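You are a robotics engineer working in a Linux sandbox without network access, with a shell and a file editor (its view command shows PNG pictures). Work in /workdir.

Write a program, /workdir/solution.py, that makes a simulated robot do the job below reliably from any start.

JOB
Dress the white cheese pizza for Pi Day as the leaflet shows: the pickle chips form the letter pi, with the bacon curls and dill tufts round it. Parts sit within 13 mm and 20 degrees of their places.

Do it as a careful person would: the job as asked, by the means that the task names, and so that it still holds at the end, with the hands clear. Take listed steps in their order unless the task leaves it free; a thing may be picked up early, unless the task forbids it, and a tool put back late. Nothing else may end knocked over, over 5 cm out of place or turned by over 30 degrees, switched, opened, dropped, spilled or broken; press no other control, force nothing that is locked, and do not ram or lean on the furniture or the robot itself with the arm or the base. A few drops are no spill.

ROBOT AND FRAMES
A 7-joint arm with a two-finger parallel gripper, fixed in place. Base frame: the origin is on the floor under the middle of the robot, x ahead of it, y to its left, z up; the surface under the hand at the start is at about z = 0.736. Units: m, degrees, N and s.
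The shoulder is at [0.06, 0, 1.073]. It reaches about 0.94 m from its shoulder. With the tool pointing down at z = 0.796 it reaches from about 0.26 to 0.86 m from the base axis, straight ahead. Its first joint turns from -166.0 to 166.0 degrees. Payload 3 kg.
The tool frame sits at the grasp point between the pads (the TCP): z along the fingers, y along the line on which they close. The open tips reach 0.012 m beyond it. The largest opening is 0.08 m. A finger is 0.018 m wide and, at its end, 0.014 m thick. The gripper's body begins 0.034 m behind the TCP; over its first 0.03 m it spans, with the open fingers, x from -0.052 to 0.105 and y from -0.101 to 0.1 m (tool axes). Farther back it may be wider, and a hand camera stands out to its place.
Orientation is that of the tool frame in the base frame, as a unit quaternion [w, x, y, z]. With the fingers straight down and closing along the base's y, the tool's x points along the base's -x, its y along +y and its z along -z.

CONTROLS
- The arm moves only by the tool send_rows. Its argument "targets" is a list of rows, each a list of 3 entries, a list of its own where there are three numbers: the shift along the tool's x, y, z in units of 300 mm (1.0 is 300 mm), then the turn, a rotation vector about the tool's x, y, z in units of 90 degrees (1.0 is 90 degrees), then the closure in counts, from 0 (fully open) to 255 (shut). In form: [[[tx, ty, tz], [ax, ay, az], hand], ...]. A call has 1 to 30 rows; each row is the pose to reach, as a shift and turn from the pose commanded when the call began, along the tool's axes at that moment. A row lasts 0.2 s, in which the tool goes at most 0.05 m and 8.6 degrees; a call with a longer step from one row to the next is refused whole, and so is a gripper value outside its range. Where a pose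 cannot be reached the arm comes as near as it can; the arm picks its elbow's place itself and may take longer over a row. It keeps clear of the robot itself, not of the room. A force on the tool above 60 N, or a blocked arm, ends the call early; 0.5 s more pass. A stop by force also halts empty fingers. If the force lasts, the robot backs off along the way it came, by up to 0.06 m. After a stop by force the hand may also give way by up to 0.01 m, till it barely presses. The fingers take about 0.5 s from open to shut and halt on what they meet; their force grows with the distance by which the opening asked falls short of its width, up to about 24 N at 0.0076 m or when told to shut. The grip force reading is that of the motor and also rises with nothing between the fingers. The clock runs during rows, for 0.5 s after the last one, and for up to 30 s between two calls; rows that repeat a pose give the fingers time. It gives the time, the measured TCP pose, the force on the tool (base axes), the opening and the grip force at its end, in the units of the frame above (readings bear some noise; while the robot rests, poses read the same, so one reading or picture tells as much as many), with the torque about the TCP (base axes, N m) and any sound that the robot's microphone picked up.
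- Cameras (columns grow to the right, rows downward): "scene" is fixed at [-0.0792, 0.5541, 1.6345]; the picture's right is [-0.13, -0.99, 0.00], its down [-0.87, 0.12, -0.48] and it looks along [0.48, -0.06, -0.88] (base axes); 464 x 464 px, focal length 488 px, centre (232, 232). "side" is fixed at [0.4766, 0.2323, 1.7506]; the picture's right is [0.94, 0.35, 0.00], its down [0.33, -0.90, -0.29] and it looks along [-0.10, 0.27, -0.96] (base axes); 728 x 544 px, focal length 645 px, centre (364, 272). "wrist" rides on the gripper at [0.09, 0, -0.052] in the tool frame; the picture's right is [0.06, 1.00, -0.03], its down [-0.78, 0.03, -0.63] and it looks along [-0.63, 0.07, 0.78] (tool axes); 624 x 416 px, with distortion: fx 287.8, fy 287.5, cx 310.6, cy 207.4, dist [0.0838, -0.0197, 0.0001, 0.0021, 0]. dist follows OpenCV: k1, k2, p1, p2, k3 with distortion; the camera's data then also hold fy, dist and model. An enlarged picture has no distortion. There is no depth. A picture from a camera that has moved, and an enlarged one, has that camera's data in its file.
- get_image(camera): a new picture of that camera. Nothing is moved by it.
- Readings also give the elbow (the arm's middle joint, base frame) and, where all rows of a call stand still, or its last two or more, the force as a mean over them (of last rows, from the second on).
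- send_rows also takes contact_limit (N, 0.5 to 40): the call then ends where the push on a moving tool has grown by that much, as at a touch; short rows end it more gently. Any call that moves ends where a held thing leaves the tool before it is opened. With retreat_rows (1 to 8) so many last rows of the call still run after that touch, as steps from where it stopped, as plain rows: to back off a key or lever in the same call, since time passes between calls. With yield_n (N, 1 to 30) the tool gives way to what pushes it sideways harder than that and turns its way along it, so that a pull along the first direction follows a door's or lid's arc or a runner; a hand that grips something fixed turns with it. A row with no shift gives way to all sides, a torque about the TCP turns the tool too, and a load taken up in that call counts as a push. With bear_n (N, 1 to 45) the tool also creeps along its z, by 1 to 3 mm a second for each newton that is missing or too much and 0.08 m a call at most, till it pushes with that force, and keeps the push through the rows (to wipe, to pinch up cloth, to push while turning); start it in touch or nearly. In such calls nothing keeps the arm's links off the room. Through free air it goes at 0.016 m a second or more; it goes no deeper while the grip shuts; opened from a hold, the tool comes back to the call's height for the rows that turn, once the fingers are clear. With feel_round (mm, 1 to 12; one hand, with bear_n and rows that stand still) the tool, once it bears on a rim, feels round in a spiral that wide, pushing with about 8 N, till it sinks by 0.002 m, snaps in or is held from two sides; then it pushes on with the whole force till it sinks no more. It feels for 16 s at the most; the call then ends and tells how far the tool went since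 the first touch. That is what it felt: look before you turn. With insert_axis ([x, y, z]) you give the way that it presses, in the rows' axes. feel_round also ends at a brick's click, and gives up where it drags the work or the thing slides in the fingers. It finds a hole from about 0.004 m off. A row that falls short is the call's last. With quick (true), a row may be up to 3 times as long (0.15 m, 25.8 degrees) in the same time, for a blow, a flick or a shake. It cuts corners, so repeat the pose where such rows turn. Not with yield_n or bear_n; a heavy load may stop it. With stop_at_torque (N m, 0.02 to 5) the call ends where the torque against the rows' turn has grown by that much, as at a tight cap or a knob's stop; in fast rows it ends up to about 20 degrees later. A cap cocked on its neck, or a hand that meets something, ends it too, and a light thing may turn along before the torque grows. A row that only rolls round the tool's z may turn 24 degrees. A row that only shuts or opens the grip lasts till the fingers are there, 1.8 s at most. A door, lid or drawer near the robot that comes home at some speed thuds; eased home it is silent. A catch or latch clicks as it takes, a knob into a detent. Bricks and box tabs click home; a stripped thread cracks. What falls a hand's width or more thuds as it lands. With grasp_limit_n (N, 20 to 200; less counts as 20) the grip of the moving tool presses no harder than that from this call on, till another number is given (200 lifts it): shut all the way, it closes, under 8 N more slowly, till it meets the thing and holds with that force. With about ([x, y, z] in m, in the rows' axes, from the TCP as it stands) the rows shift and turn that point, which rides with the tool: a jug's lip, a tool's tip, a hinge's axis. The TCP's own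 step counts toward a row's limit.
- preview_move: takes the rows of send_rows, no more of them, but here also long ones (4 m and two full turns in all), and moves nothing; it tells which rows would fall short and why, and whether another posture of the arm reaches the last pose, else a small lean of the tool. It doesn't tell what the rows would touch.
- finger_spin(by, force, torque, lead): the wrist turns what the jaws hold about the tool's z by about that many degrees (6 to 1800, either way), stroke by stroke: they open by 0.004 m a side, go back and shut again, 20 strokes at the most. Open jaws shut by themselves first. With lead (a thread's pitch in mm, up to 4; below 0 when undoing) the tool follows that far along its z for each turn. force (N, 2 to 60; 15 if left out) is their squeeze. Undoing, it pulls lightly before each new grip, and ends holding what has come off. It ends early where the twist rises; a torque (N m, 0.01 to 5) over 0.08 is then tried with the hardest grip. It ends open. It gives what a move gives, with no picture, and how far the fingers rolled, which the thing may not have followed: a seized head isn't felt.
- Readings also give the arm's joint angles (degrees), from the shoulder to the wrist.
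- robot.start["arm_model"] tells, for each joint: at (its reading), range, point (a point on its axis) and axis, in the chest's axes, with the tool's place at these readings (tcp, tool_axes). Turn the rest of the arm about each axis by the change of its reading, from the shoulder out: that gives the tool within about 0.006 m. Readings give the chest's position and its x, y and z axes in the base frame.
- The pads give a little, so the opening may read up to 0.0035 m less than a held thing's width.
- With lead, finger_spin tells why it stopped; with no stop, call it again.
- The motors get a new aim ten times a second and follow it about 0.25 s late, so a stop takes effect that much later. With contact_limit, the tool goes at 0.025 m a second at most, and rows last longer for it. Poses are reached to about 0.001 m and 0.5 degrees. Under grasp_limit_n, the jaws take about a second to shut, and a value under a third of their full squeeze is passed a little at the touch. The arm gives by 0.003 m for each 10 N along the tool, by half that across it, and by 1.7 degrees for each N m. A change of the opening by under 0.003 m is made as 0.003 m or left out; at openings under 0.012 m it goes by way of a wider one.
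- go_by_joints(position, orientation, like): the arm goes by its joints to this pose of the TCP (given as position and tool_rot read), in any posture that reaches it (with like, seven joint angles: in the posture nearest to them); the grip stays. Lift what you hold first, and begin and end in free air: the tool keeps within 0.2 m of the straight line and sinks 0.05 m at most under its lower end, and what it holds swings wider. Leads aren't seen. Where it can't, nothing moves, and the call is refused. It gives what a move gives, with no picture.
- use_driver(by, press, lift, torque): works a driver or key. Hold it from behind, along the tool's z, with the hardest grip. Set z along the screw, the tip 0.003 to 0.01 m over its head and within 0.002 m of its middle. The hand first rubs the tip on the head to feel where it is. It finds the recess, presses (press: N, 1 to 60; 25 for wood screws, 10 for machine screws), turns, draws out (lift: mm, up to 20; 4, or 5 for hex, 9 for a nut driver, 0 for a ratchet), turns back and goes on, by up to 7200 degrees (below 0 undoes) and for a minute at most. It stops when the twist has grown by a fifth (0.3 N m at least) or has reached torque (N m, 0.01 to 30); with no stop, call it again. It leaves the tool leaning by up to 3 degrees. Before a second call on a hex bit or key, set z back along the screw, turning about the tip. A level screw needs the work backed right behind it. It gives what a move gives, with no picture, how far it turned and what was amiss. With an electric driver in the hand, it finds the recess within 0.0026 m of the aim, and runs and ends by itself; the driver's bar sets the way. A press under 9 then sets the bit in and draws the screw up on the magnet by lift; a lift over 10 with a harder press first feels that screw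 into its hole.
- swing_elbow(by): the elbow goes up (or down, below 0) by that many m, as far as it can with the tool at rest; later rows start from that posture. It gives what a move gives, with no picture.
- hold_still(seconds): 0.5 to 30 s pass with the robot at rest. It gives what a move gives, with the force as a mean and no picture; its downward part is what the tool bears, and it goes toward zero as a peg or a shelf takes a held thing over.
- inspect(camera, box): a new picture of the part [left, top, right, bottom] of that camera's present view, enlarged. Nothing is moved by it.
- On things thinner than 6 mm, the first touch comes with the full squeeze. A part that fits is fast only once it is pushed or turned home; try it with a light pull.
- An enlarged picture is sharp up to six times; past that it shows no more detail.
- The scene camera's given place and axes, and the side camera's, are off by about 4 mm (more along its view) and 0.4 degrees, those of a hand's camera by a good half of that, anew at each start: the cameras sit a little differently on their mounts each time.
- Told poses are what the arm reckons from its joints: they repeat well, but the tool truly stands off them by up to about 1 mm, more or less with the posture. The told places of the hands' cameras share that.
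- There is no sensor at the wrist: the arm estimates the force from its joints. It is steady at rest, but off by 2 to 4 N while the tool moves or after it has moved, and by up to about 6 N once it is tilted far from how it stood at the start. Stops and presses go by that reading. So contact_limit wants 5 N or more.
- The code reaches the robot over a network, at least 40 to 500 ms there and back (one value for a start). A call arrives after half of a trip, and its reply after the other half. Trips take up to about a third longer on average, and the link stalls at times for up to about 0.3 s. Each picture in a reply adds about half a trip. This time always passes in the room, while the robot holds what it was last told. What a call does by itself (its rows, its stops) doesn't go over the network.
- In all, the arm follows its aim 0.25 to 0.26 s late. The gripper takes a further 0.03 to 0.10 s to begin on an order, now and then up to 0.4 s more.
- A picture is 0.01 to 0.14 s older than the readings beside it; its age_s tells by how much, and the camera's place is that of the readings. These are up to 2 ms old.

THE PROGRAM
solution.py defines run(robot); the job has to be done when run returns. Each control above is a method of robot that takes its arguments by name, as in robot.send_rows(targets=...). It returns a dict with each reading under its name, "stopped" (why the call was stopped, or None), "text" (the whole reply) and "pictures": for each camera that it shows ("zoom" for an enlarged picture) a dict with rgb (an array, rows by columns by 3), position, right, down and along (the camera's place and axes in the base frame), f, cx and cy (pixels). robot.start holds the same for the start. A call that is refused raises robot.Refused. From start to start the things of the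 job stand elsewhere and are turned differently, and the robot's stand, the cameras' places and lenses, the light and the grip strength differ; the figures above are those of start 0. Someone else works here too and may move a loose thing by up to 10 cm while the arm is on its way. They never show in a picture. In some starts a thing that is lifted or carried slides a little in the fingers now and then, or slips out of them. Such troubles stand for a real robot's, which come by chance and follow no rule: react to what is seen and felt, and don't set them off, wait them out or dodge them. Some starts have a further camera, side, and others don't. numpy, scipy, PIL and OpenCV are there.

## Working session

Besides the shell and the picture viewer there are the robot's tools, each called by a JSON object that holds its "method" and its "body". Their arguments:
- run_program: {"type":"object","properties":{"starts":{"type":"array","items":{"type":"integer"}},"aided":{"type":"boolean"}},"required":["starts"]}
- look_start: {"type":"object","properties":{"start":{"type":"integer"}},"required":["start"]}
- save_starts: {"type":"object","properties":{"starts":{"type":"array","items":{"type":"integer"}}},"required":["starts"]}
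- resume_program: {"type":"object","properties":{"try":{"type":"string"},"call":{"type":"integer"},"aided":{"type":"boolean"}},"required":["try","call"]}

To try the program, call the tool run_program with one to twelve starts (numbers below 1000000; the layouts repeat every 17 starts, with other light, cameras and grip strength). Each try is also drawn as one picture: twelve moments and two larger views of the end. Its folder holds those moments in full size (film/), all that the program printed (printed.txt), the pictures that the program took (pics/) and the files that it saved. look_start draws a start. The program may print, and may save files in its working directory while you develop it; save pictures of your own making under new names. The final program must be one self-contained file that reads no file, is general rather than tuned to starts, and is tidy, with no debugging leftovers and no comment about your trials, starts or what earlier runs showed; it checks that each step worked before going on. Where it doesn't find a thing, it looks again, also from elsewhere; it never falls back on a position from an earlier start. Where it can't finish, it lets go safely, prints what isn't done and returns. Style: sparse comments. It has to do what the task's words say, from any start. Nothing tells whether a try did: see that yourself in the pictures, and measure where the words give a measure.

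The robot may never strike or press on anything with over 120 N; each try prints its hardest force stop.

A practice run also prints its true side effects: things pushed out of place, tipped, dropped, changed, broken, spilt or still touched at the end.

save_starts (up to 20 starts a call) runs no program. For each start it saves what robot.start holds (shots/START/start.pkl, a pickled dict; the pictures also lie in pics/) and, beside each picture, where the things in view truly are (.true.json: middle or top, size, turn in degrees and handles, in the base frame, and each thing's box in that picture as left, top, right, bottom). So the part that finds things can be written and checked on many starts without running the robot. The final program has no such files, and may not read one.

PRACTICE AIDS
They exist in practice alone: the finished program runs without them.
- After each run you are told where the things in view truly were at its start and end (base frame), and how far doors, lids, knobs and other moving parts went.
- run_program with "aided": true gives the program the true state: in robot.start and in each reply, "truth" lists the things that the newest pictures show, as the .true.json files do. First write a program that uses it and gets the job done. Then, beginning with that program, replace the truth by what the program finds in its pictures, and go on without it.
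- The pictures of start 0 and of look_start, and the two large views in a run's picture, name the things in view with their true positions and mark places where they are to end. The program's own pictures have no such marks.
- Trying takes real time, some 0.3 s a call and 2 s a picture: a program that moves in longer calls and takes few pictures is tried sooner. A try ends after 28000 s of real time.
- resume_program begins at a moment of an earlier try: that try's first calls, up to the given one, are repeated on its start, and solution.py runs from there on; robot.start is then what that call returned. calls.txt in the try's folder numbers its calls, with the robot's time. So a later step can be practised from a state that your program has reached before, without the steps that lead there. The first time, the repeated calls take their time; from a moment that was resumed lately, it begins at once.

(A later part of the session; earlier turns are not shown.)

```bash
cd /workdir && ls && wc -l src/* && cat src/g_job.py
```

```text
base_x.py
base_y.py
build.py
cheese.pkl
chips.pkl
collect.py
crop.py
curls.pkl
dd.txt
ed.py
ev.py
grips.py
mounts.pkl
notes.py
pics
pizzas.pkl
plans.pkl
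prof.npy
runs
shots
show.py
sol.py
solution.py
src
src_017
src_033
start0
stay.pkl
t1.py
t10.py
t11.py
t12.py
t13.py
t14.py
t15.py
t16.py
t17.py
t18.py
t19.py
t2.py
t20.py
t21.py
t22.py
t23.py
t24.py
t25.py
t26.py
t27.py
t28.py
t29.py
t3.py
t30.py
t31.py
t32.py
t33.py
t34.py
t35.py
t36.py
t37.py
t38.py
t39.py
t4.py
t40.py
t41.py
t42.py
t43.py
t44.py
t45.py
t46.py
t5.py
t6.py
t7.py
t8.py
t9.py
t_coarse.py
t_dill.py
t_outline.py
t_outline2.py
tops.pkl
tr.py
tufts.pkl
util.py
v
x1.py
x2.py
x3.py
x3a.py
x4.py
x5.py
x6.py
x_grip.py
x_grip2.py
x_head.py
x_ref.py
xb.py
xf.py
xs.py
  147 src/a_core.py
   57 src/b_leaf.py
  204 src/c_parts.py
   94 src/d_plan.py
   80 src/e_pizza.py
  169 src/f_arm.py
  651 src/g_job.py
   84 src/z_debug.py
 1486 total


PLACE_TOLERANCE, TURN_TOLERANCE = .013, 20
BOARD_THICKNESS = .009
CRUST_HEIGHT = .019
FLAT_CHEESE, CRUST_TOP, PLATE_RIM = .72, .835, 1.07
INK_LINE = .0042
TIP_GAP = {CHIP: .003, CURL: .004, TUFT: .0055}
WIDTH_PER_RADIUS = {CHIP: 1.87, CURL: 1.92, TUFT: 1.75}
GRIP_PER_RADIUS = {CHIP: 1.82, CURL: 1.72, TUFT: 1.6}
TUFT_FLANKS = ((44.5, 3.5, 0), (135, 3, 8))
SPREAD = {CHIP: 1.045, CURL: 1, TUFT: 1}
SIDES = np.arange(-90, 205, 4)
TILTS = (0, -7, 7, -13, 13, -18, 18, -23, -28, -33, -38)
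CARRYING_STEP = .03
MOST_MOVES = 7


def tip_height(part, tilt):
    """Where the fingers' lowest corner is when they grip a part."""
    return part.z + max(TIP_GAP[part.kind] - 2 * FINGER_HALF_WIDTH * spin(abs(tilt)).imag, .0007)


def grasp_pose(part, yaw, tilt):
    """The more the fingers lean, the nearer to their low corner they take the part."""
    lean = spin(abs(tilt))
    edge = np.clip(TIP_GAP[part.kind] / (2 * lean.imag + 1e-9), .0045, FINGER_HALF_WIDTH)
    offset = lean * complex(FINGER_HALF_WIDTH, FINGER_REACH) - edge * lean.real
    return pose(part.xy + np.sign(tilt) * offset.real * spin(yaw), tip_height(part, tilt) + offset.imag, yaw, tilt)


def finger_span(part):
    """From a gripped part's middle to the back of a finger."""
    return part.radius * WIDTH_PER_RADIUS[part.kind] / 2 + FINGER_THICKNESS


def finger_room(part, yaw, tilt, others):
    """The gap between other parts and the fingers that grip this one."""
    room = .02
    lowest = tip_height(part, tilt)
    for other in others:
        overlap = other.z + other.height + .0005 - lowest
        if overlap > 0 and abs(other.xy - part.xy) < .06:
            local = (other.xy - part.xy) * spin(-yaw)
            along = abs(local.real) - FINGER_HALF_WIDTH - overlap * abs(np.radians(tilt))
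            room = min(room, np.hypot(max(along, 0), max(abs(local.imag) - finger_span(part), 0)) - other.radius)
    return room


def grip_width(part, yaw):
    """A chip needs a firmer grip where it is taken askew to its ridges."""
    askew = part.kind == CHIP and (part.turn is None or abs(wrap(yaw - part.turn, 90)) > 12)
    return part.radius * (1.62 if askew else GRIP_PER_RADIUS[part.kind])


def flank_cost(part, yaw):
    """Chips hang level when taken along or across their ridges; tufts roll out of the grip on all but a few flanks."""
    if part.kind == CURL or part.turn is None:
        return 0
    if part.kind == CHIP:
        askew = abs(wrap(yaw - part.turn, 90))
        return min((askew / 7) ** 2, 3 + ((45 - askew) / 7) ** 2) + .3 * spin(yaw - part.turn).real ** 2
    misses = [(wrap(yaw - part.turn - turn, 180) / leeway, cost) for turn, leeway, cost in TUFT_FLANKS]
    return min([miss ** 2 + cost for miss, cost in misses if abs(miss) < 3], default=40)


@dataclass
class Way:
    """How to bring a part to a goal, letting go of it a drop above that."""
    cost: float = np.inf
    goal: Part = None
    pick_yaw: float = 0.
    place_yaw: float = 0.
    tilt: float = 0.
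    drop: float = 0.


class Job:
    def __init__(self, robot):
        self.robot = robot
        self.arm = Arm(robot)
        self.board_z = TABLE + BOARD_THICKNESS
        self.pizza = self.plan = self.cheese = self.held = None
        self.misplacement = 0
        self.steps, self.parts, self.boards, self.foreign, self.failures = [], [], [], [], []
        self.looks = {}
        self.squeeze = dict.fromkeys(KINDS, 0)

    # Getting to know the table

    def stand_back(self, xy, back, above, side=0, z=None):
        """Looks at a spot from a slant, so that the hand's shadow falls short of it."""
        target = point(xy, self.board_z if z is None else z)
        yaw = bearing(xy) + side
        goal = self.arm.facing(target, target + point(-back * spin(yaw), above), yaw)
        self.arm.go(goal)
        if abs(self.arm.reply['joint angles'][2]) > 30 and not side:
            self.arm.swing(goal)

    def find_pizza(self):
        z = self.board_z + .02
        xy, score = find_pizza(View(self.robot.start['pictures']['scene']), z)
        self.arm.rise(TABLE + .25)
        for side in (bearing(xy) if score > .3 else 0, 45, 90, -45, -90):
            self.arm.swing(pose(level(SHOULDER) + .4 * spin(side), TABLE + .48, side, 9))
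            xy, score = find_pizza(self.arm.look(), z)
            if score < .43:
                xy, score = find_pizza(View(self.robot.get_image(camera='scene')['pictures']['scene']), z)
            if score >= .43:
                return Pizza(xy, z)
        raise Trouble('the pizza was not found')

    def read_leaflet(self):
        problem = Trouble('the leaflet was not found')
        for side, back in ((0, .4), (-20, .42), (20, .42), (0, .52)):
            behind = self.pizza.xy + .25 * spin(bearing(self.pizza.xy))
            self.stand_back(behind, back, .6 * back, side, self.pizza.z + .085)
            view = self.arm.look()
            page = find_page(view, self.pizza.xy, self.board_z - BOARD_THICKNESS)
            if page is None:
                continue
            self.arm.page = page
            try:
                self.plan = Plan(self.arm.look(page.at(page.share(*PLAN_PANEL) + polar(page.size.real / 5.5))), page)
                return view
            except Trouble as trouble:
                problem = trouble
        raise problem

    def measure_pizza(self):
        """Finds the pizza's place and turn from above; what lies on it moves along."""
        old = self.pizza
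        for side in (90, 135, -80):
            target, out = point(self.pizza.xy, old.z), bearing(self.pizza.xy)
            eye = point(level(SHOULDER) + min(abs(level(target - SHOULDER)) - .03, .66) * spin(out), old.z + .52)
            self.arm.go(self.arm.facing(target, eye, out + side))
            xy, score = find_pizza(self.arm.look(), old.z)
            self.pizza = replace(old, xy=xy if abs(xy - old.xy) < .15 else old.xy)
            view = self.arm.look_round(self.pizza.xy, old.z, .19)
            new, lead = fit_pizza(view, self.pizza, self.plan.outline)
            if lead > 1.35:
                new.xy += self.misplacement
                self.pizza = new
                for part in self.parts:
                    if abs(old.within(part.xy)) < 1:
                        part.xy = new.at(old.within(part.xy))
                        part.turn = None if part.turn is None else part.turn + new.turn - old.turn
                return view
        raise Trouble("the pizza's outline did not match the leaflet's")

    def measure_cheese(self):
        """Finds the cheese's height from close by, and how far the view from high up misplaces it."""
        for side in (90, 135, 45):
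            views, yaw = [], bearing(self.pizza.xy) + side
            for aside in (-.055, .055):
                self.arm.go(pose(self.pizza.xy + complex(.045, aside) * spin(yaw), self.pizza.z + .09, yaw))
                views.append(self.arm.look_round(self.pizza.xy, self.pizza.z, .075))
            z, fit = cheese_height(*views, self.pizza)
            if fit > .4:
                self.pizza.z = z
                top = self.measure_pizza()
                self.misplacement = np.mean([cheese_shift(top, view, self.pizza) for view in views])
                self.pizza.xy += self.misplacement
                return
        raise Trouble('the height of the cheese could not be measured')

    def radius(self, kind):
        return self.pizza.radius * (np.mean([p.radius for p in self.plan.places if p.kind == kind]) - INK_LINE)

    def count(self, kind):
        return sum(place.kind == kind for place in self.plan.places)

    def on_board(self, xy):
        return any(board.depth(xy) > 0 for board in self.boards)

    def on_pizza(self, xy):
        return abs(self.pizza.within(xy)) < 1

    def surface(self, xy):
        if self.on_pizza(xy):
            return self.pizza.z
        return self.board_z - (0 if self.on_board(xy) else BOARD_THICKNESS)

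    def guesses(self, view, centre, kind):
        """Where parts of a kind may lie, each with how far off that may be."""
        model = Part(kind, centre, self.board_z, self.radius(kind))
        spots, fits = likeness(view, model, .24, .0012)
        for peak in peaks(fits, 8, .3)[:60]:
            part = replace(model, xy=spots[peak])
            part.z = self.surface(part.xy - view.slant(part.middle) * .01)
            part.xy -= view.slant(part.middle) * (part.z - model.z)
            yield part, .003
        for part in self.parts:
            if part.kind == kind and self.on_pizza(part.xy):
                yield replace(model, xy=part.xy, z=part.z), .007

    def sight(self, view, centre, kind):
        """All that looks like a part of this kind in a view, as (part, fit, colours)."""
        white = np.mean([board.white for board in self.boards], 0)
        for guess, reach in self.guesses(view, centre, kind):
            part, fit = locate(view, guess, reach)
            colours = complexion(view, part)
            if fit > LIKELY and np.isfinite(colours).all() and kind_by_colour(colours, white) == kind:
                yield part, fit, colours

    def survey(self):
        """Finds the boards and every part; parts that still lie as they did keep what is known of them."""
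        self.arm.hand = 0
        known, found, out = self.parts, [], spin(bearing(self.pizza.xy))
        for side, nearer, back in ((0, 0, .36), (25, 0, .36), (-25, 0, .26), (0, .25, .11)):
            aim = self.pizza.xy - nearer * out
            self.stand_back(aim, back, .5, side, self.pizza.z)
            centres = aim + np.array([0, -.03 + .34j, -.03 - .34j]) * out
            views = [self.arm.look_round(centre, self.board_z, .23) for centre in centres]
            if not side and not nearer:
                self.boards = []
                self.cheese = views[0], replace(self.pizza)
            boards = [item for view, centre in zip(views, centres) for item in find_boards(view, centre, self.board_z)]
            for _, board in sorted(boards, key=lambda item: -item[0] * abs(item[1].size) ** .1):
                if not self.on_board(board.xy) and not nearer:
                    self.boards.append(board)
            for kind in KINDS if self.boards else ():
                seen = [item for view, centre in zip(views, centres) for item in self.sight(view, centre, kind)]
                self.choose(kind, seen, found)
            if len(found) == len(self.plan.places):
                break
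        self.parts = [next((p for p in known if p.kind == new.kind and abs(p.xy - new.xy) < .006), new) for new in found]

    def choose(self, kind, seen, found):
        """Adds the sightings that are this job's parts to found; look-alikes are noted and left alone."""
        served = [colours for part, fit, colours in seen if fit > SURE and self.on_board(part.xy)]
        if kind not in self.looks:
            if not served:
                return
            self.looks[kind] = np.median(served, 0)

        def doubt(sighting):
            part, fit, colours = sighting
            difference = colours - self.looks[kind]
            unlike = abs(difference - .7 * difference.mean()).mean()
            if self.on_board(part.xy) or abs(self.pizza.within(part.xy)) < FLAT_CHEESE:
                return unlike - fit
            return 2 * unlike - fit + .1 + any(abs(part.xy - xy) < .012 for xy in self.foreign)

        for sighting in sorted(seen, key=doubt):
            part = sighting[0]
            if any(abs(part.xy - other.xy) < 1.3 * part.radius for other in found):
                continue
            if sum(other.kind == kind for other in found) == self.count(kind):
                if part.z < self.board_z:
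                    self.foreign.append(part.xy)
            elif doubt(sighting) < -.2:
                found.append(part)

    def calibrate(self):
        """Learns how the camera sits, from chips seen at four turns of the hand, and the boards' height by touch."""
        for _ in range(3):
            self.survey()
            chips = [part for part in self.parts if part.kind == CHIP and self.on_board(part.xy)]
            if len(chips) < 3:
                continue
            middle = np.mean([chip.xy for chip in chips])
            self.stand_back(middle, .27, .3)
            views = [self.arm.look_round(middle, self.board_z, .16)]
            stand = level(SHOULDER) + min(abs(middle - level(SHOULDER)) - .02, .74) * spin(bearing(middle))
            for side in (-90, 0, 170, 90):
                self.arm.go(pose(stand, self.board_z + .11, bearing(stand) + side))
                views.append(self.arm.look_round(stand, self.board_z, .11))
            if fit_mount(views, chips, .021, .01) and fit_mount(views, chips, .004, .01):
                spot = next(self.free_spots(None, .021), None)
                if spot is None:
                    raise Trouble('there is no free spot on the boards')
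                self.board_z = self.arm.touch(spot, chips[0].z)
                for chip in chips:
                    chip.z = self.board_z
                if fit_mount(views, chips, .012, 1e-5) and fit_mount(views, chips, .004, 1e-5):
                    for chip in chips:
                        chip.turn = self.turn_of(chip, views)
                    self.parts = chips
                    return
            self.arm.mount[:] = 0
            self.parts = []
        raise Trouble('the pickle chips were not found on a board')

    def prepare(self):
        self.pizza = self.find_pizza()
        leaflet = self.read_leaflet()
        order = read_order(leaflet, self.arm.page)
        self.measure_pizza()
        self.calibrate()
        self.arm.page = find_page(leaflet, self.pizza.xy, self.board_z - BOARD_THICKNESS) or self.arm.page
        self.pizza.z = self.board_z + .02
        self.measure_cheese()
        self.survey()
        self.steps = self.sequence(order)

    def sequence(self, order):
        """The places by the leaflet's steps; within a step, the one that the fingers get at best comes last."""
        left, steps = {drawn: self.place(drawn, SPREAD[drawn.kind]) for drawn in self.plan.places}, []
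< truncated lines 407-456 >
...       bare &= abs(spots - part.xy - viewer.slant(part.middle) * part.height / 2) > part.radius + .008
        known = freckles(before, pizza.at(around), pizza.z) * (abs(around) < FLAT_CHEESE)
        fit = cv2.matchTemplate(known, freckles(view, spots, pizza.z), cv2.TM_CCORR_NORMED, mask=bare.astype(np.float32))
        return np.nan_to_num(fit, posinf=0).max() > .3

    # Planning

    def place(self, drawn, spread=1):
        return Part(drawn.kind, self.pizza.at(drawn.xy * spread), self.pizza.z, self.radius(drawn.kind), self.pizza.turn)

    def occupant(self, drawn):
        """The part that sits well on a place, if any; one that is hard to set right gets more leeway."""
        place = self.place(drawn)
        for part in self.parts:
            leeway = np.interp(part.moves, (2, MOST_MOVES), (.72, 1))
            if (part.kind == place.kind and abs(part.xy - place.xy) < leeway * PLACE_TOLERANCE and part.turn is not None
                    and abs(wrap(part.turn - place.turn, SYMMETRY[part.kind])) < leeway * TURN_TOLERANCE
                    and self.gap(part.xy, part) > part.radius - .003):
                return part
        return None

    def others(self, part):
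        return [other for other in self.parts if other is not part]

    def gap(self, xy, but):
        return np.min([abs(xy - other.xy) - other.radius for other in self.others(but)] + [1 + 0 * abs(xy)], 0)

    def free_spots(self, part, needed):
        """Clear spots on the boards within easy reach, the best first."""
        for board in sorted(self.boards, key=lambda b: abs(b.xy - level(self.arm.pose))):
            spots = board.xy + grid(.2, .002)
            room = np.minimum(self.gap(spots, part), board.depth(spots) + .003)
            distance = abs(spots - level(SHOULDER))
            merit = np.where((room > needed) & (abs(distance - .62) < .15), np.minimum(room, .036) - .01 * distance, 0)
            yield from (spots[peak] for peak in peaks(merit, 15, 0)[:3])

    def grasp_cost(self, part, yaw, tilt, others):
        """How awkward it is to have the fingers round a part like this; infinite where they cannot be."""
        side = yaw - bearing(part.xy)
        room = self.room_for_fingers(part, yaw, tilt, others) if SIDES[0] - 2 < side < SIDES[-1] + 2 else -1
        if room < 0:
            return np.inf
        at = grasp_pose(part, yaw, tilt)
        headroom, strain = self.headroom(at, others), max(-self.arm.room(at), 0)
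        if headroom < 0 or strain > .007:
            return np.inf
        failures = sum(abs(xy - part.xy) < .01 and abs(other - yaw) < 6 for xy, other in self.failures)
        wrist = ((side - 45) / 200) ** 2 + max(side - 195, 0) / 8
        return max(1 - room / .009, 0) ** 2 * 12 + max(1 - headroom / .008, 0) + 1000 * strain + wrist + 2 * failures

    def headroom(self, at, others):
        """The gap under the gripper's body."""
        body = hand_points(at)
        ground = np.where(abs(self.pizza.within(level(body))) < PLATE_RIM, self.pizza.z + CRUST_HEIGHT, self.board_z + .004)
        tops = [other.z + other.height + .001 for other in others if abs(other.xy - level(body[body[:, 2].argmin()])) < .09]
        return (body[:, 2] - np.maximum(ground, max(tops, default=0))).min()

    def room_for_fingers(self, part, yaw, tilt, others):
        room = finger_room(part, yaw, tilt, others)
        corner = complex(FINGER_HALF_WIDTH, finger_span(part))
        corners = part.xy + spin(yaw) * np.array([corner, -corner, corner.conjugate(), -corner.conjugate()])
        reach = abs(self.pizza.within(corners))
        if not self.on_pizza(part.xy):
            if self.on_board(part.xy):
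                return min(room, (reach.min() - 1) * self.pizza.radius)
            return min(room, (reach.min() - PLATE_RIM) * self.pizza.radius, *(-board.depth(corners).max() for board in self.boards))
        crust = np.interp(tip_height(part, tilt) - self.pizza.z, (0, CRUST_HEIGHT), (FLAT_CHEESE, CRUST_TOP), right=2)
        return min(room, (crust - reach.max()) * self.pizza.radius + .002)

    def best_way(self, part, goals, instead=None):
        """The cheapest way to any (goal, drop, cost); a goal without a turn leaves the wrist as it is."""
        best, first, others = Way(), goals[0][0], self.others(instead or part)
        period = SYMMETRY[part.kind]
        turn = wrap(bearing(first.xy) - bearing(part.xy) if first.turn is None else first.turn - part.turn, period)
        for tilt, yaw in product(TILTS, bearing(part.xy) + SIDES):
            pick_cost = flank_cost(part, yaw) + abs(tilt) * (.6 if self.on_pizza(first.xy) else .2)
            if pick_cost < best.cost:
                pick_cost += self.grasp_cost(part, yaw, tilt, others)
            for (goal, drop, extra), change in product(goals, (turn, turn - period, turn + period)):
                cost = pick_cost + extra + abs(change) / 200
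                if cost < best.cost:
                    cost += self.grasp_cost(replace(goal, z=goal.z + drop), yaw + change, tilt, others)
                    if cost < best.cost:
                        best = Way(cost, goal, yaw, yaw + change, tilt, drop)
        return best

    def goals(self, drawn, part):
        """The place, eased away from neighbours, and what else will do where the fingers have no room."""
        place = self.place(drawn, SPREAD[drawn.kind])
        for _, other in product(range(3), self.parts):
            away = place.xy - other.xy
            if other is not part:
                place.xy += np.sign(away) * np.clip((place.radius + other.radius + .003 - abs(away)) / 2, 0, .001)
        spots = [xy for xy in place.xy + .004 * spin(DEGREES[::45])
                 if self.gap(xy, part) > place.radius + .003 and abs(xy - self.pizza.at(drawn.xy)) < .0055]
        if self.gap(place.xy, part) > place.radius - .002:
            spots.insert(0, place.xy)
        over_chips = self.radius(CHIP) * HEIGHT_PER_RADIUS[CHIP] + .002 - TIP_GAP[part.kind]
        return [(replace(place, xy=xy), drop, 400 * abs(xy - place.xy) + 600 * drop)
                for drop in (0, over_chips) for xy in spots]

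    # Handling

    def hover_pose(self, at):
        return backed(at, self.pizza.z + CRUST_HEIGHT + (.044 if self.on_pizza(level(at)) else .031) - at[2])

    def lift(self):
        self.arm.rise(self.hover_pose(self.arm.pose)[2])

    def look_down(self, part):
        return self.arm.look_round(part.xy, part.z, .07)

    def lower(self, at):
        """Sinks to a pose, the last bit by feel; tells how far above it something was in the way."""
        self.arm.go(backed(at, .012), step=.012)
        self.arm.feel(at, .003)
        return self.arm.pose[2] - at[2]

    def pick(self, part, yaw, tilt):
        """Takes a part up; False if it is not where it was or stays lying."""
        room = self.room_for_fingers(part, yaw, tilt, self.others(part))
        self.arm.hand = closure(2 * part.radius + np.clip(2 * room - .004, .004, .008))
        self.arm.go(self.hover_pose(grasp_pose(part, yaw, tilt)))
        seen, fit = locate(self.look_down(part), part, .012)
        if fit < FAINT or abs(seen.xy - part.xy) > .006:
            part.turn = None
            return False
        part.xy = seen.xy
        at = grasp_pose(part, yaw, tilt)
        if self.lower(at) < .003:
            self.held = part, at
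            self.arm.set_hand(grip_width(part, yaw) - self.squeeze[part.kind])
        self.lift()
        nearby = np.clip(self.gap(part.xy, part), .012, .03)
        if self.held and locate(self.look_down(part), part, nearby)[1] > max(.75 * fit, LIKELY):
            self.held = None
            self.squeeze[part.kind] = min(self.squeeze[part.kind] + .0007, .0014)
        if not self.held:
            part.turn = None
        return bool(self.held)

    def release(self):
        part, _ = self.held
        self.arm.set_hand(2 * part.radius + .004)
        self.held = None
        self.lift()

    def put_back(self):
        part, at = self.held
        part.turn = None
        self.lift()
        self.arm.go(self.hover_pose(at), step=CARRYING_STEP)
        self.lower(backed(at, .0015))
        self.release()

    def carry(self, part, way):
        """Moves a part; False if anything was not as expected."""
        part.moves += 1
        if not self.pick(part, way.pick_yaw, way.tilt):
            return False
        goal = way.goal
        at = grasp_pose(replace(goal, z=goal.z + max(way.drop, .0015)), way.place_yaw, way.tilt)
        self.arm.go(self.hover_pose(at), step=CARRYING_STEP)
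        if self.on_pizza(goal.xy) and not self.pizza_stayed(self.look_down(goal), goal.xy) or self.lower(at) > .005:
            self.put_back()
            return False
        self.release()
        seen, fit = locate(self.look_down(goal), goal, .012)
        kept = fit > LIKELY and abs(seen.xy - goal.xy) < .005 and part.turn is not None and part.kind != TUFT
        part.xy, part.z = seen.xy if fit > FAINT else goal.xy, goal.z
        part.turn = part.turn + way.place_yaw - way.pick_yaw if kept else None
        return kept or self.examine(part)

    def settle(self, tuft):
        """Taps a tuft on its top, as it may have come to lean on its needles."""
        top = replace(tuft, z=tuft.z + tuft.height + .0008 - TIP_GAP[TUFT], radius=.0025)
        cost, yaw = min((self.grasp_cost(top, yaw, 0, self.others(tuft)), yaw) for yaw in bearing(tuft.xy) + SIDES)
        if cost < np.inf:
            at = grasp_pose(top, yaw, 0)
            self.arm.hand = closure(2 * top.radius)
            self.arm.go(self.hover_pose(at))
            self.lower(at)
            self.lift()

    def way_aside(self, part):
        """The way to a clear spot on a board, where a part can be taken from any side."""
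        for spot in self.free_spots(part, part.radius + .008):
            way = self.best_way(part, [(replace(part, xy=spot, z=self.board_z, turn=None), 0, 0)])
            if way.goal:
                return way
        return Way()

    def way_on(self, part, drawn):
        """A part's next move toward a place, or out of the way if it lies on the pizza and cannot go there."""
        goals = self.goals(drawn, part) if part.kind == drawn.kind else []
        if not goals or part.turn is None:
            return self.way_aside(part) if goals or self.on_pizza(part.xy) else Way()
        direct = self.best_way(part, goals)
        if direct.cost < 8:
            return direct
        aside = self.way_aside(part)
        if aside.goal and direct.goal:
            staged = replace(aside.goal, turn=part.turn + aside.place_yaw - aside.pick_yaw)
            aside.cost += self.best_way(staged, goals, part).cost + 3 + part.moves
        return aside if aside.cost < direct.cost else direct

    def advance(self, drawn):
        """One move toward filling a place, strays on the pizza first; False if the table needs a fresh look."""
        seated = [self.occupant(step) for step in self.steps]
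        loose = [part for part in self.parts if part not in seated and part.moves < MOST_MOVES]
        strays = sorted((p for p in loose if self.on_pizza(p.xy)), key=lambda p: abs(p.xy - self.pizza.at(drawn.xy)))
        supply = sorted((p for p in loose if p.kind == drawn.kind and p not in strays),
                        key=lambda p: (p.moves > 1, abs(p.xy - level(SHOULDER))))
        for part in strays + supply:
            if part.turn is None:
                there = self.examine(part)
                if there and part.turn is None and part.kind == TUFT:
                    self.settle(part)
                    there = self.examine(part)
                if not there or part.turn is not None:
                    return there
            way = self.way_on(part, drawn)
            if way.goal:
                self.failures += [(part.xy, way.pick_yaw), (way.goal.xy, way.place_yaw)]
                carried = self.carry(part, way)
                if carried:
                    del self.failures[-2:]
                return carried
            part.moves += 2 * (part in strays)
        return False

    def review(self):
        """Takes a fresh look at the table and measures all that lies on the pizza."""
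        self.arm.hand = 0
        self.measure_pizza()
        self.survey()
        placed = [part for part in self.parts if self.on_pizza(part.xy)]
        views = []
        for side in (-50, 0, 50) if placed else ():
            self.stand_back(self.pizza.xy, .24, .3, side, self.pizza.z)
            views.append(self.arm.look_round(self.pizza.xy, self.pizza.z, .8 * self.pizza.radius))
        for part in placed:
            spots = [seen.xy for seen, fit in (locate(view, part, .006) for view in views) if fit > FAINT]
            part.xy = np.mean(spots or part.xy)
            turn = self.turn_of(part, views) if part.kind == CHIP else None
            part.turn = part.turn if turn is None else turn
        for part in placed:
            if part.turn is None or part.kind != CHIP:
                self.examine(part)

    def missing(self):
        return [drawn for drawn in self.steps if self.occupant(drawn) is None]

    def fill(self, drawn):
        for _ in range(3):
            try:
                while not self.occupant(drawn) and self.advance(drawn):
                    pass
            except Trouble:
                self.let_go()
            if self.occupant(drawn):
                return
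            self.review()

    def dress(self):
        """Takes the leaflet's steps in turn, and checks each together with those before it."""
        order = list(dict.fromkeys(drawn.kind for drawn in self.steps))
        for count in range(1, len(order) + 1):
            due = [drawn for drawn in self.steps if drawn.kind in order[:count]]
            for _ in range(3):
                for drawn in due:
                    self.fill(drawn)
                self.review()
                if all(map(self.occupant, due)):
                    break
            else:
                raise Trouble('some parts could not be put right')

    def let_go(self):
        with suppress(Trouble, self.robot.Refused):
            self.arm.rise(self.board_z + .07)
            if self.held:
                self.put_back()
        with suppress(Trouble, self.robot.Refused):
            if self.held:
                self.release()
            self.arm.rise(self.board_z + .09)
            if self.pizza:
                self.stand_back(self.pizza.xy, .24, .3)


def run(robot):
    job = Job(robot)
    try:
        job.prepare()
        job.dress()
        job.let_go()
        print('The pizza is dressed.')
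    except (Trouble, robot.Refused) as trouble:
        job.let_go()
        kinds = [drawn.kind for drawn in job.missing()]
        left = ', '.join(f'{kinds.count(kind)} x {kind}' for kind in KINDS if kind in kinds)
        print(f'Stopped, as {trouble}. Not done: {left or ("the last check" if job.steps else "all toppings")}.')
```

```bash
cd /workdir && python tr.py 049_start67 | cut -c1-220 | tail -120
```

```text
 #1find_pizza: find_pizza <pizza 0.5050,0.5150 z0.7650 R0.1400 t0.0> measure_pizza V4 <pizza 0.4999,0.5097 z0.7650 R0.1474 t353.0> survey parts [13, 3, 3] unknown 19 boards 2 #26feel:TOUCH #28feel:TOUCH touch 0.2398+0.73
C chip .237,.562 t155 > .418,.539 c0.8 y154>172 @64s V20:.84/1 f2.0 V21:.24/30 V23:.70/0
C chip .189,.587 t107 > .444,.564 c3.8 y12>78 @86s V24:.84/0 f1.2 V25:.16/19 V27:.71/1
C chip .143,.613 t166 > .554,.440 c3.2 y120>127 @107s V28:.86/1 f27.4 V29:.14/29 V31:.78/1
C chip .100,.641 t54 > .526,.454 c2.0 y52>-9 @127s V32:.84/0 f1.9 V33:.16/29 V35:.70/1
C chip .263,.610 t112 > .473,.557 c1.1 y110>171 @148s V36:.85/0 f1.4 V37:.19/14 V39:.57/1
C chip .218,.634 t147 > .536,.550 c0.3 y58>84 @168s V40:.82/0 f2.0 V41:.16/10 V43:.74/1
C chip .171,.659 t169 > .568,.546 c0.6 y170>174 @188s V44:.87/0 f1.3 V45:.14/21 V47:.61/1
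C chip .125,.689 t172 > .505,.554 c0.5 y171>172 @208s V48:.85/0 f4.8 V49:.29/29 V51:.72/1
C chip .291,.656 t51 > .466,.494 c1.0 y53>-5 @228s V52:.82/0 V53:.19/28 V55:.78/1
C chip .245,.682 t155 > .455,.464 c0.2 y65>83 @248s V56:.85/0 f2.7 V57:.13/23 V59:.66/1
C chip .197,.706 t150 > .530,.518 c0.2 y61>84 @267s V60:.83/0 f2.5 V61:.12/8 V63:.55/3
C chip .152,.733 t86 > .526,.486 c0.8 y177>84 @286s V64:.88/1 f3.2 V65:.21/21 V67:.57/2
C chip .316,.696 t22 > .473,.525 c0.2 y112>83 @307s V68:.84/4 f0.9 V69:.19/30 V71:.50/2
review  @326s measure_pizza V73 <pizza 0.5006,0.5102 z0.7616 R0.1491 t353.0> survey parts [13, 3, 3] unknown 6 boards 2 #233stand_back:
examine  <curl .622,.308 tNone> @346s V80:.87/1
C curl .622,.307 t2 > .579,.478 c0.5 y11>2 @349s V81:.86/1 f15.1 V82:.14/28 V84:.82/0
examine  <curl .660,.348 tNone> @368s V85:.84/1
C curl .659,.347 t306 > .425,.482 c0.4 y112>159 @372s V86:.82/1 f14.8 V87:.10/20 V89:.75/1
examine  <curl .731,.418 tNone> @390s V90:.87/1
C curl .732,.418 t7 > .511,.593 c3.3 y94>80 @393s V91:.83/1 f22.3 #277go:LEFT V92:.57/2 V94:.16/12
examine  <curl .511,.593 tNone> @414s V95:.16/10 EXAMINE-NO CARRY-NO
review  @417s measure_pizza V97 <pizza 0.5003,0.5099 z0.7616 R0.1491 t353.0> survey parts [13, 3, 3] unknown 4 boards 2
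examine  <curl .579,.477 t-7> @433s V104:.83/2
examine  <curl .426,.482 t353> @436s V105:.81/1
examine  <curl .731,.419 tNone> @438s V106:.67/2 V107:.77/1 V108:.69/1
C curl .734,.419 tNone > .610,.315 c1.4 y78>76 tilt7 @444s V109:.61/2 V110:.60/1 PICK-NO CARRY-NO
review  @456s measure_pizza V112 <pizza 0.5006,0.5096 z0.7616 R0.1491 t353.0> survey parts [13, 3, 3] unknown 4 boards 2
examine  <curl .579,.477 t348> @474s V119:.81/2
examine  <curl .426,.482 t354> @477s V120:.80/1
examine  <curl .732,.419 tNone> @479s V121:.66/3 V122:.76/0 V123:.69/1
C curl .735,.418 tNone > .612,.313 c1.4 y86>84 tilt7 @485s V124:.60/3 V125:.60/1 PICK-NO CARRY-NO
review  @496s measure_pizza V127 <pizza 0.5006,0.5099 z0.7616 R0.1491 t353.0> survey parts [13, 3, 3] unknown 4 boards 2
examine  <curl .579,.477 t349> @514s V134:.82/0
examine  <curl .426,.482 t355> @517s V135:.80/1
review  @519s measure_pizza V137 <pizza 0.5003,0.5099 z0.7616 R0.1491 t353.0> survey parts [13, 3, 3] unknown 4 boards 2
examine  <curl .579,.477 t348> @535s V144:.83/1
examine  <curl .426,.482 t355> @538s V145:.80/1
examine  <curl .731,.417 tNone> @540s V146:.63/2 V147:.76/4 V148:.70/0
C curl .734,.418 tNone > .608,.315 c1.4 y102>100 tilt7 @546s V149:.62/1 V150:.62/2 PICK-NO CARRY-NO
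review  @557s measure_pizza V152 <pizza 0.5006,0.5099 z0.7616 R0.1491 t353.0> survey parts [13, 3, 3] unknown 4 boards 2 #406stand_back:
examine  <curl .579,.477 t348> @577s V159:.84/2
examine  <curl .426,.482 t356> @580s V160:.82/1
examine  <curl .733,.418 tNone> @582s V161:.66/3 V162:.75/1 V163:.70/0
C curl .737,.418 tNone > .610,.313 c1.8 y70>68 tilt7 @588s V164:.60/5 V165:.56/2 PICK-NO CARRY-NO
review  @600s measure_pizza V167 <pizza 0.5009,0.5102 z0.7616 R0.1491 t353.0> survey parts [13, 3, 3] unknown 4 boards 2
examine  <curl .579,.477 t349> @617s V174:.83/2
examine  <curl .426,.482 t355> @620s V175:.81/1
examine  <curl .732,.419 tNone> @622s V176:.60/2 V177:.70/4 V178:.66/1
C curl .735,.419 t9 > .511,.593 c6.3 y86>70 tilt7 @628s V179:.53/1 V180:.56/2 PICK-NO CARRY-NO
review  @639s measure_pizza V182 <pizza 0.5006,0.5099 z0.7616 R0.1491 t353.0> survey parts [13, 3, 3] unknown 4 boards 2
examine  <curl .578,.477 t348> @657s V189:.82/1
examine  <curl .426,.482 t356> @660s V190:.80/1
review  @662s measure_pizza V192 <pizza 0.5003,0.5099 z0.7616 R0.1491 t353.0> survey parts [13, 3, 3] unknown 4 boards 2
examine  <curl .579,.477 t349> @678s V199:.82/1
examine  <curl .426,.482 t356> @682s V200:.80/1
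examine  <curl .735,.419 tNone> @684s V201:.60/1 V202:.71/4 V203:.67/1
C curl .739,.419 tNone > .612,.311 c1.8 y62>59 tilt7 @690s V204:.60/5 V205:.60/2 PICK-NO CARRY-NO
review  @701s measure_pizza V207 <pizza 0.5006,0.5099 z0.7616 R0.1491 t353.0> survey parts [13, 3, 3] unknown 4 boards 2
examine  <curl .578,.477 t349> @719s V214:.83/1
examine  <curl .426,.482 t355> @722s V215:.80/1
examine  <curl .734,.419 tNone> @724s V216:.60/4 V217:.68/2 V218:.67/1
C curl .738,.420 tNone > .610,.313 c1.8 y54>52 tilt7 @730s V219:.61/5 f1.6 V220:.22/29 V221:.65/2
examine  <curl .609,.314 tNone> @751s V222:.61/3 V223:.66/4 V224:.63/2 V225:.64/2 V226:.60/1
review  @760s measure_pizza V228 <pizza 0.5003,0.5102 z0.7616 R0.1491 t353.0> survey parts [13, 3, 3] unknown 4 boards 2 #561stand_back:
examine  <curl .579,.477 t348> @782s V235:.84/2
examine  <curl .426,.482 t355> @785s V236:.82/1
review  @787s measure_pizza V238 <pizza 0.5006,0.5102 z0.7616 R0.1491 t353.0> survey parts [13, 3, 3] unknown 4 boards 2
examine  <curl .578,.477 t348> @804s V245:.84/2
examine  <curl .425,.482 t355> @807s V246:.82/2
review  @809s measure_pizza V248 <pizza 0.5006,0.5099 z0.7616 R0.1491 t353.0> survey parts [13, 3, 3] unknown 4 boards 2
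examine  <curl .579,.477 t349> @827s V255:.83/2
examine  <curl .425,.482 t355> @830s V256:.81/2
let_go  @832s real 932s cpu 65s
```

```bash
cd /workdir && ls runs | tail -12; R=$(ls -d runs/*049*67*); echo $R; ls $R; sed -n 268,290p $R/calls.txt | cut -c1-400; grep -n -B3 -A30 "V91" $R/trace.txt | cut -c1-330 | head -80
```

```text
045_start64
046_start57
046_start60
046_start64
047_start64
048_start64
049_start60
049_start64
049_start65
049_start66
049_start67
049_start69
runs/049_start67
calls.txt
film
film.png
log.pkl
pics
printed.txt
solution.py
trace.txt
268 390.5 s send_rows
269 390.6 s inspect
270 392.8 s send_rows
271 392.9 s inspect
272 395.8 s send_rows
273 395.9 s inspect
274 397.6 s send_rows
275 399.1 s send_rows
276 400.3 s send_rows
277 401.0 s send_rows
278 403.0 s send_rows
279 403.1 s inspect
280 406.7 s send_rows
281 406.8 s inspect
282 409.0 s send_rows
283 410.8 s send_rows
284 412.2 s send_rows
285 414.0 s send_rows
286 414.1 s inspect
287 416.7 s send_rows
288 416.8 s inspect
289 419.5 s send_rows
290 419.6 s inspect
188-    locate[examine] V90 fit 0.87 off 0.6-0.6j
189-  examine  -> True
190-> carry  <curl 0.7323,0.4183 z0.7408 t7> <curl 0.5110,0.5931 z0.7616 t353> c3.3 y94>80 tilt0 drop0 @393s
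191:    locate[pick] V91 fit 0.83 off -0.9+0.6j
192-  lower  [ 0.7314  0.4189  0.7568 93.8874  0.    ] -> 0.0003
193-    #276 set_hand w19.5/19.1 f22.3 F[ 1.  2. -0.] q[ 33  75  -3  44   3  61 -63]  
194-    #277 go w19.2/19.1 f0.1 F[ 2.  2. -1.] q[ 33  76  -3  42   3  63 -63] ODD ['stopped in row 1: the held thing left the tool; the commanded pose is now the measured one']
195-    locate[pick] V92 fit 0.57 off 1.8+0.0j
196-  pick  <curl 0.7323,0.4183 z0.7408 t7> 93.8874 0 -> True
197-  pizza_stayed  V93 0.511+0.5931j -> True
198-  lower  [ 0.511   0.5931  0.7791 79.8874  0.    ] -> 0.0001
199-    #284 set_hand w26.3/26.4 f0.0 F[ 1.  2. -1.] q[ 55  58  -3  73   4  50 -30]  
200-    locate[carry] V94 fit 0.16 off -11.7+2.4j
201-> examine  <curl 0.5110,0.5931 z0.7616 tNone> @414s
202-    locate[examine] V95 fit 0.16 off 5.7+8.7j
203-  examine  -> False
204-  carry  -> False
205-> review  @417s
206-  measure_pizza  -> V97 <pizza 0.5003,0.5099 z0.7616 R0.1491 t353.0>
207-  survey  -> None parts [13, 3, 3] unknown 4 boards 2 mount [-0.0008 -0.0006 -0.0021 -0.0025 -0.0008 -0.0001]
208-> examine  <curl 0.5793,0.4775 z0.7616 t-7> @433s
209-    locate[examine] V104 fit 0.83 off 1.8+0.0j
210-  examine  -> True
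211-> examine  <curl 0.4264,0.4827 z0.7616 t353> @436s
212-    locate[examine] V105 fit 0.81 off 0.9-0.3j
213-  examine  -> True
214-  review  -> None
215-> examine  <curl 0.7319,0.4193 z0.7408 tNone> @438s
216-    locate[examine] V106 fit 0.67 off 1.8-1.2j
217-    locate[examine] V107 fit 0.77 off 0.9+0.3j
218-    locate[examine] V108 fit 0.69 off 0.0+0.9j
219-  examine  -> True
220-> carry  <curl 0.7346,0.4193 z0.7408 tNone> <curl 0.6106,0.3150 z0.7408 tNone> c1.4 y78>76 tilt7 drop0 @444s
221-    locate[pick] V109 fit 0.61 off -2.1-0.3j
```

```bash
cd /workdir && cat src/f_arm.py && sed -n 275,335p src/g_job.py && cat show.py
```

```text
FINGER_REACH, FINGER_HALF_WIDTH, FINGER_THICKNESS = .012, .009, .014
HAND = np.array([(x, side * y, z) for x, y in ((-.052, 0), (-.052, .04), (-.042, .07), (-.032, .101), (0, .101),
                                               (.032, .101), (.07, .07), (.105, .045), (.105, 0))
                 for side in (-1, 1) for z in (-.034, -.065, -.095)])


def pose(xy, z, yaw, tilt=0.):
    """At a yaw equal to the bearing the camera is on the robot's side, and a tilt leans the fingers away from it."""
    return np.array([xy.real, xy.imag, z, yaw, tilt])


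def attitude(yaw, tilt):
    return Rotation.from_euler('ZY', [yaw, 180 - tilt], degrees=True).as_matrix()


def backed(at, height):
    """A pose drawn back along the fingers, till it is so much higher."""
    axis = attitude(*at[3:])[:, 2]
    return at + np.append(axis * height / axis[2], [0, 0])


def hand_points(at):
    return at[:3] + HAND @ attitude(*at[3:]).T


def reach_left(at):
    """How much further the arm could stretch."""
    axis = attitude(*at[3:])[:, 2]
    wrist = at[:3] - .207 * axis - SHOULDER
    return .709 - np.hypot(wrist @ axis, np.linalg.norm(np.cross(wrist, axis)) - .088)


def closure(width):
    return int(np.clip(round(255 * (1 - width / .08)), 0, 255))


class Arm:
    def __init__(self, robot):
        self.robot = robot
        self.hand = 0
        self.page = None
        self.mount = np.zeros(6)
        self.note(robot.start)
        self.camera = View(robot.start['pictures']['wrist'])
        self.camera_place = (self.camera.eye - self.pose[:3]) @ self.axes
        self.camera_axes = self.axes.T @ self.camera.axes

    def note(self, reply):
        self.reply = reply
        self.axes = Rotation.from_quat(np.roll(reply['tool_rot'], -1)).as_matrix()
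        position = np.array(reply['position'], float)
        yaw, pitch, _ = Rotation.from_matrix(self.axes @ attitude(0, 0)).as_euler('ZYX', degrees=True)
        about = bearing(level(position)) - reply['joint angles'][6]
        self.pose = np.append(position, [about + wrap(yaw - about), -pitch])

    def room(self, at):
        """What is left of the arm's reach and of the distance to the leaflet."""
        return min(reach_left(at), self.page.distance(hand_points(at)).min() - .012 if self.page else 1)

    def is_at(self, goal):
        return np.linalg.norm((self.pose - goal)[:3]) < .004 and np.linalg.norm((self.pose - goal)[3:]) < 2.5

    def route(self, goal, step):
        def line(a, b, length):
            count = max(np.linalg.norm((b - a)[:3]) / length, np.linalg.norm((b - a)[3:]) / 8, 1)
            return list(np.linspace(a, b, int(np.ceil(count)) + 1)[1:])

        path = [self.pose]
        for at in line(self.pose, goal, step)[:-1]:
            for _ in range(20):
                if at[2] < TABLE + .055 or self.room(at) > -.007:
                    break
                at[:3] -= point(.003 * spin(bearing(level(at))))
            path += line(path[-1], at, .048)
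        return path[1:] + line(path[-1], goal, .048) + [goal]

    def send(self, steps, **options):
        """Runs (pose, closure) steps; False if the robot ended them early."""
        for first in range(0, len(steps), 30):
            batch = steps[first:first + 30]
            rows = [[((at - self.pose)[:3] @ self.axes / .3).tolist(),
                     (Rotation.from_matrix(self.axes.T @ attitude(*at[3:])).as_rotvec(degrees=True) / 90).tolist(), hand]
                    for at, hand in batch]
            self.note(self.robot.send_rows(targets=rows, **options))
            if self.reply['stopped'] or not self.is_at(batch[-1][0]):
                return False
        return True

    def go(self, goal, step=.04):
        for _ in range(5):
            before = self.pose
            if self.send([(at, self.hand) for at in self.route(goal, step)]):
                return
            if np.linalg.norm(self.reply['contact_force']) > 12:
                self.send([(at, self.hand) for at in self.route(before, .01)[:3]])
                raise Trouble('the hand met something')
        if not self.is_at(goal):
            raise Trouble('the arm did not get where it had to')

    def feel(self, goal, step):
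        """Creeps to a pose; True where it meets something on the way, twice alike."""
        start, last = self.pose, np.inf
        for _ in range(5):
            self.send([(at, self.hand) for at in self.route(goal, step)], contact_limit=5)
            if not self.reply['stopped'] or abs(self.pose[2] - goal[2]) < .001:
                return not self.is_at(goal)
            if abs(self.pose[2] - last) < .0008:
                break
            last = self.pose[2]
            self.go(self.pose + (start - goal) * .005 / (start - goal)[2])
        return True

    def swing(self, goal):
        """Goes by joints into the posture with the elbow on top; for high poses only."""
        side = float(bearing(level(goal)))
        quaternion = np.roll(Rotation.from_matrix(attitude(*goal[3:])).as_quat(), 1)
        try:
            self.note(self.robot.go_by_joints(position=goal[:3].tolist(), orientation=quaternion.tolist(),
                                              like=[side, 0, 0, 120, 0, 60, side - float(goal[3])]))
        except self.robot.Refused:
            pass
        self.go(goal)

    def rise(self, z):
        if self.pose[2] < z - .005:
            self.go(backed(self.pose, z - self.pose[2]), step=.01)

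    def set_hand(self, width):
        self.hand = closure(width)
        if not self.send([(self.pose, self.hand)] * 3):
            self.note(self.robot.hold_still(seconds=.5))

    def facing(self, target, eye, yaw, off_axis=27):
        """The pose that has the camera at eye and the target clear of the fingers."""
        sight = target - eye
        tilt = np.degrees(np.arctan2((level(sight) * spin(-yaw)).real, -sight[2])) - off_axis
        return np.append(eye - attitude(yaw, tilt) @ self.camera_place, [yaw, tilt])

    def look(self, points=None):
        """A wrist picture, enlarged to the given points."""
        size = np.array(self.camera.rgb.shape[1::-1])
        low, high = np.zeros(2), size
        if points is not None:
            self.camera.eye = self.pose[:3] + self.axes @ self.camera_place
            self.camera.axes = self.axes @ self.camera_axes
            pixels = self.camera.project(points.reshape(-1, 3))
            low = np.clip(pixels.min(0), 0, size - 40)
            high = np.clip(pixels.max(0), low + 40, size)
        view = View(self.robot.inspect(camera='wrist', box=[int(v) for v in (*low, *high)])['pictures']['zoom'])
        view.mount = self.mount
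        return view

    def look_round(self, xy, z, radius):
        return self.look(point(xy + polar(radius), z))

    def touch(self, xy, z):
        """The height of the hard surface near z."""
        self.hand = 240
        at = pose(xy, z + FINGER_REACH, self.pose[3])
        self.go(pose(xy, self.pose[2], at[3]))
        self.go(backed(at, .018), step=.02)
        met, height = self.feel(backed(at, -.02), .0008), self.pose[2] - FINGER_REACH
        self.rise(z + .07)
        self.hand = 0
        if not met:
            raise Trouble('the board could not be felt')
        return height
                    chip.z = self.board_z
                if fit_mount(views, chips, .012, 1e-5) and fit_mount(views, chips, .004, 1e-5):
                    for chip in chips:
                        chip.turn = self.turn_of(chip, views)
                    self.parts = chips
                    return
            self.arm.mount[:] = 0
            self.parts = []
        raise Trouble('the pickle chips were not found on a board')

    def prepare(self):
        self.pizza = self.find_pizza()
        leaflet = self.read_leaflet()
        order = read_order(leaflet, self.arm.page)
        self.measure_pizza()
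        self.calibrate()
        self.arm.page = find_page(leaflet, self.pizza.xy, self.board_z - BOARD_THICKNESS) or self.arm.page
        self.pizza.z = self.board_z + .02
        self.measure_cheese()
        self.survey()
        self.steps = self.sequence(order)

    def sequence(self, order):
        """The places by the leaflet's steps; within a step, the one that the fingers get at best comes last."""
        left, steps = {drawn: self.place(drawn, SPREAD[drawn.kind]) for drawn in self.plan.places}, []

        def cost(drawn):
            place, others = left[drawn], [left[other] for other in left if other is not drawn]
            return min(flank_cost(place, yaw) + self.grasp_cost(place, yaw, 0, others) for yaw in bearing(place.xy) + SIDES)

        for kind in reversed(order):
            for _ in range(self.count(kind)):
                steps.insert(0, min((drawn for drawn in left if drawn.kind == kind), key=cost))
                del left[steps[0]]
        return steps

    # Looking at single parts

    def turn_of(self, part, views):
        z = part.z + part.height * (.5 if part.kind == TUFT else .9)
        found = [(view, *locate(view, part, .004)) for view in views]
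        tops = [lambda spots, view=view, xy=seen.xy: view.sample(point(xy + part.radius * spots, z))
                for view, seen, fit in found if fit > FAINT]
        return self.plan.turn(part.kind, tops) if tops else None

    def examine(self, part):
        """Measures a part from above; False if it is not there."""
        self.arm.hand = 0
        views = []
        if part.kind == CHIP:
            for side in (0, 45):
                self.stand_back(part.xy, .24, .27, side)
                views.append(self.arm.look_round(part.xy, part.z, .04))
        poses = [self.arm.facing(part.middle, part.middle + .17 * UP, bearing(part.xy) + side, off_axis)
                 for side, off_axis in ((45, 14), (90, 14), (135, 14), (175, 14), (165, 32))]
        poses.sort(key=lambda at: (-min(self.arm.room(at), .015), abs(at[3] - self.arm.pose[3])))
        for at in poses[:1] + [at for at in poses[1:] if self.arm.room(at) > 0]:
            self.arm.go(at)
            views.append(self.arm.look_round(part.xy, part.z, .036))
            seen, fit = locate(views[-1], part, .012)
            if fit < LIKELY:
import sys,pickle,glob,cv2,numpy as np
from util import sheet
def load(run):
    f=sorted(glob.glob(f'/workdir/runs/*{run}/log.pkl'))[-1]
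    return pickle.load(open(f,'rb'))
def view(l,mount):
    import sol
    v=sol.View.__new__(sol.View); v.rgb=l['rgb'].astype(np.float32); v.eye=l['eye']; v.axes=l['axes']; v.focal=l['focal']; v.centre=l['centre']; v.mount=np.array(mount); return v
if __name__=='__main__':
    L,end=load(sys.argv[1]); idx=[int(a) for a in sys.argv[2].split(',')]
    W=int(sys.argv[3]) if len(sys.argv)>3 else 420
    ims=[]
    for i in idx:
        im=L[i]["rgb"]; im=(255*np.clip(im/np.percentile(im,99),0,1)**.6).astype(np.uint8) if len(sys.argv)>5 else im; s=W/max(im.shape[:2]); ims.append(cv2.resize(im,None,fx=s,fy=s,interpolation=cv2.INTER_AREA))
    sheet(ims,min(len(ims),int(sys.argv[4]) if len(sys.argv)>4 else 3),'/workdir/v/show.png',[f"{i} {L[i]['where']}" for i in idx])
```

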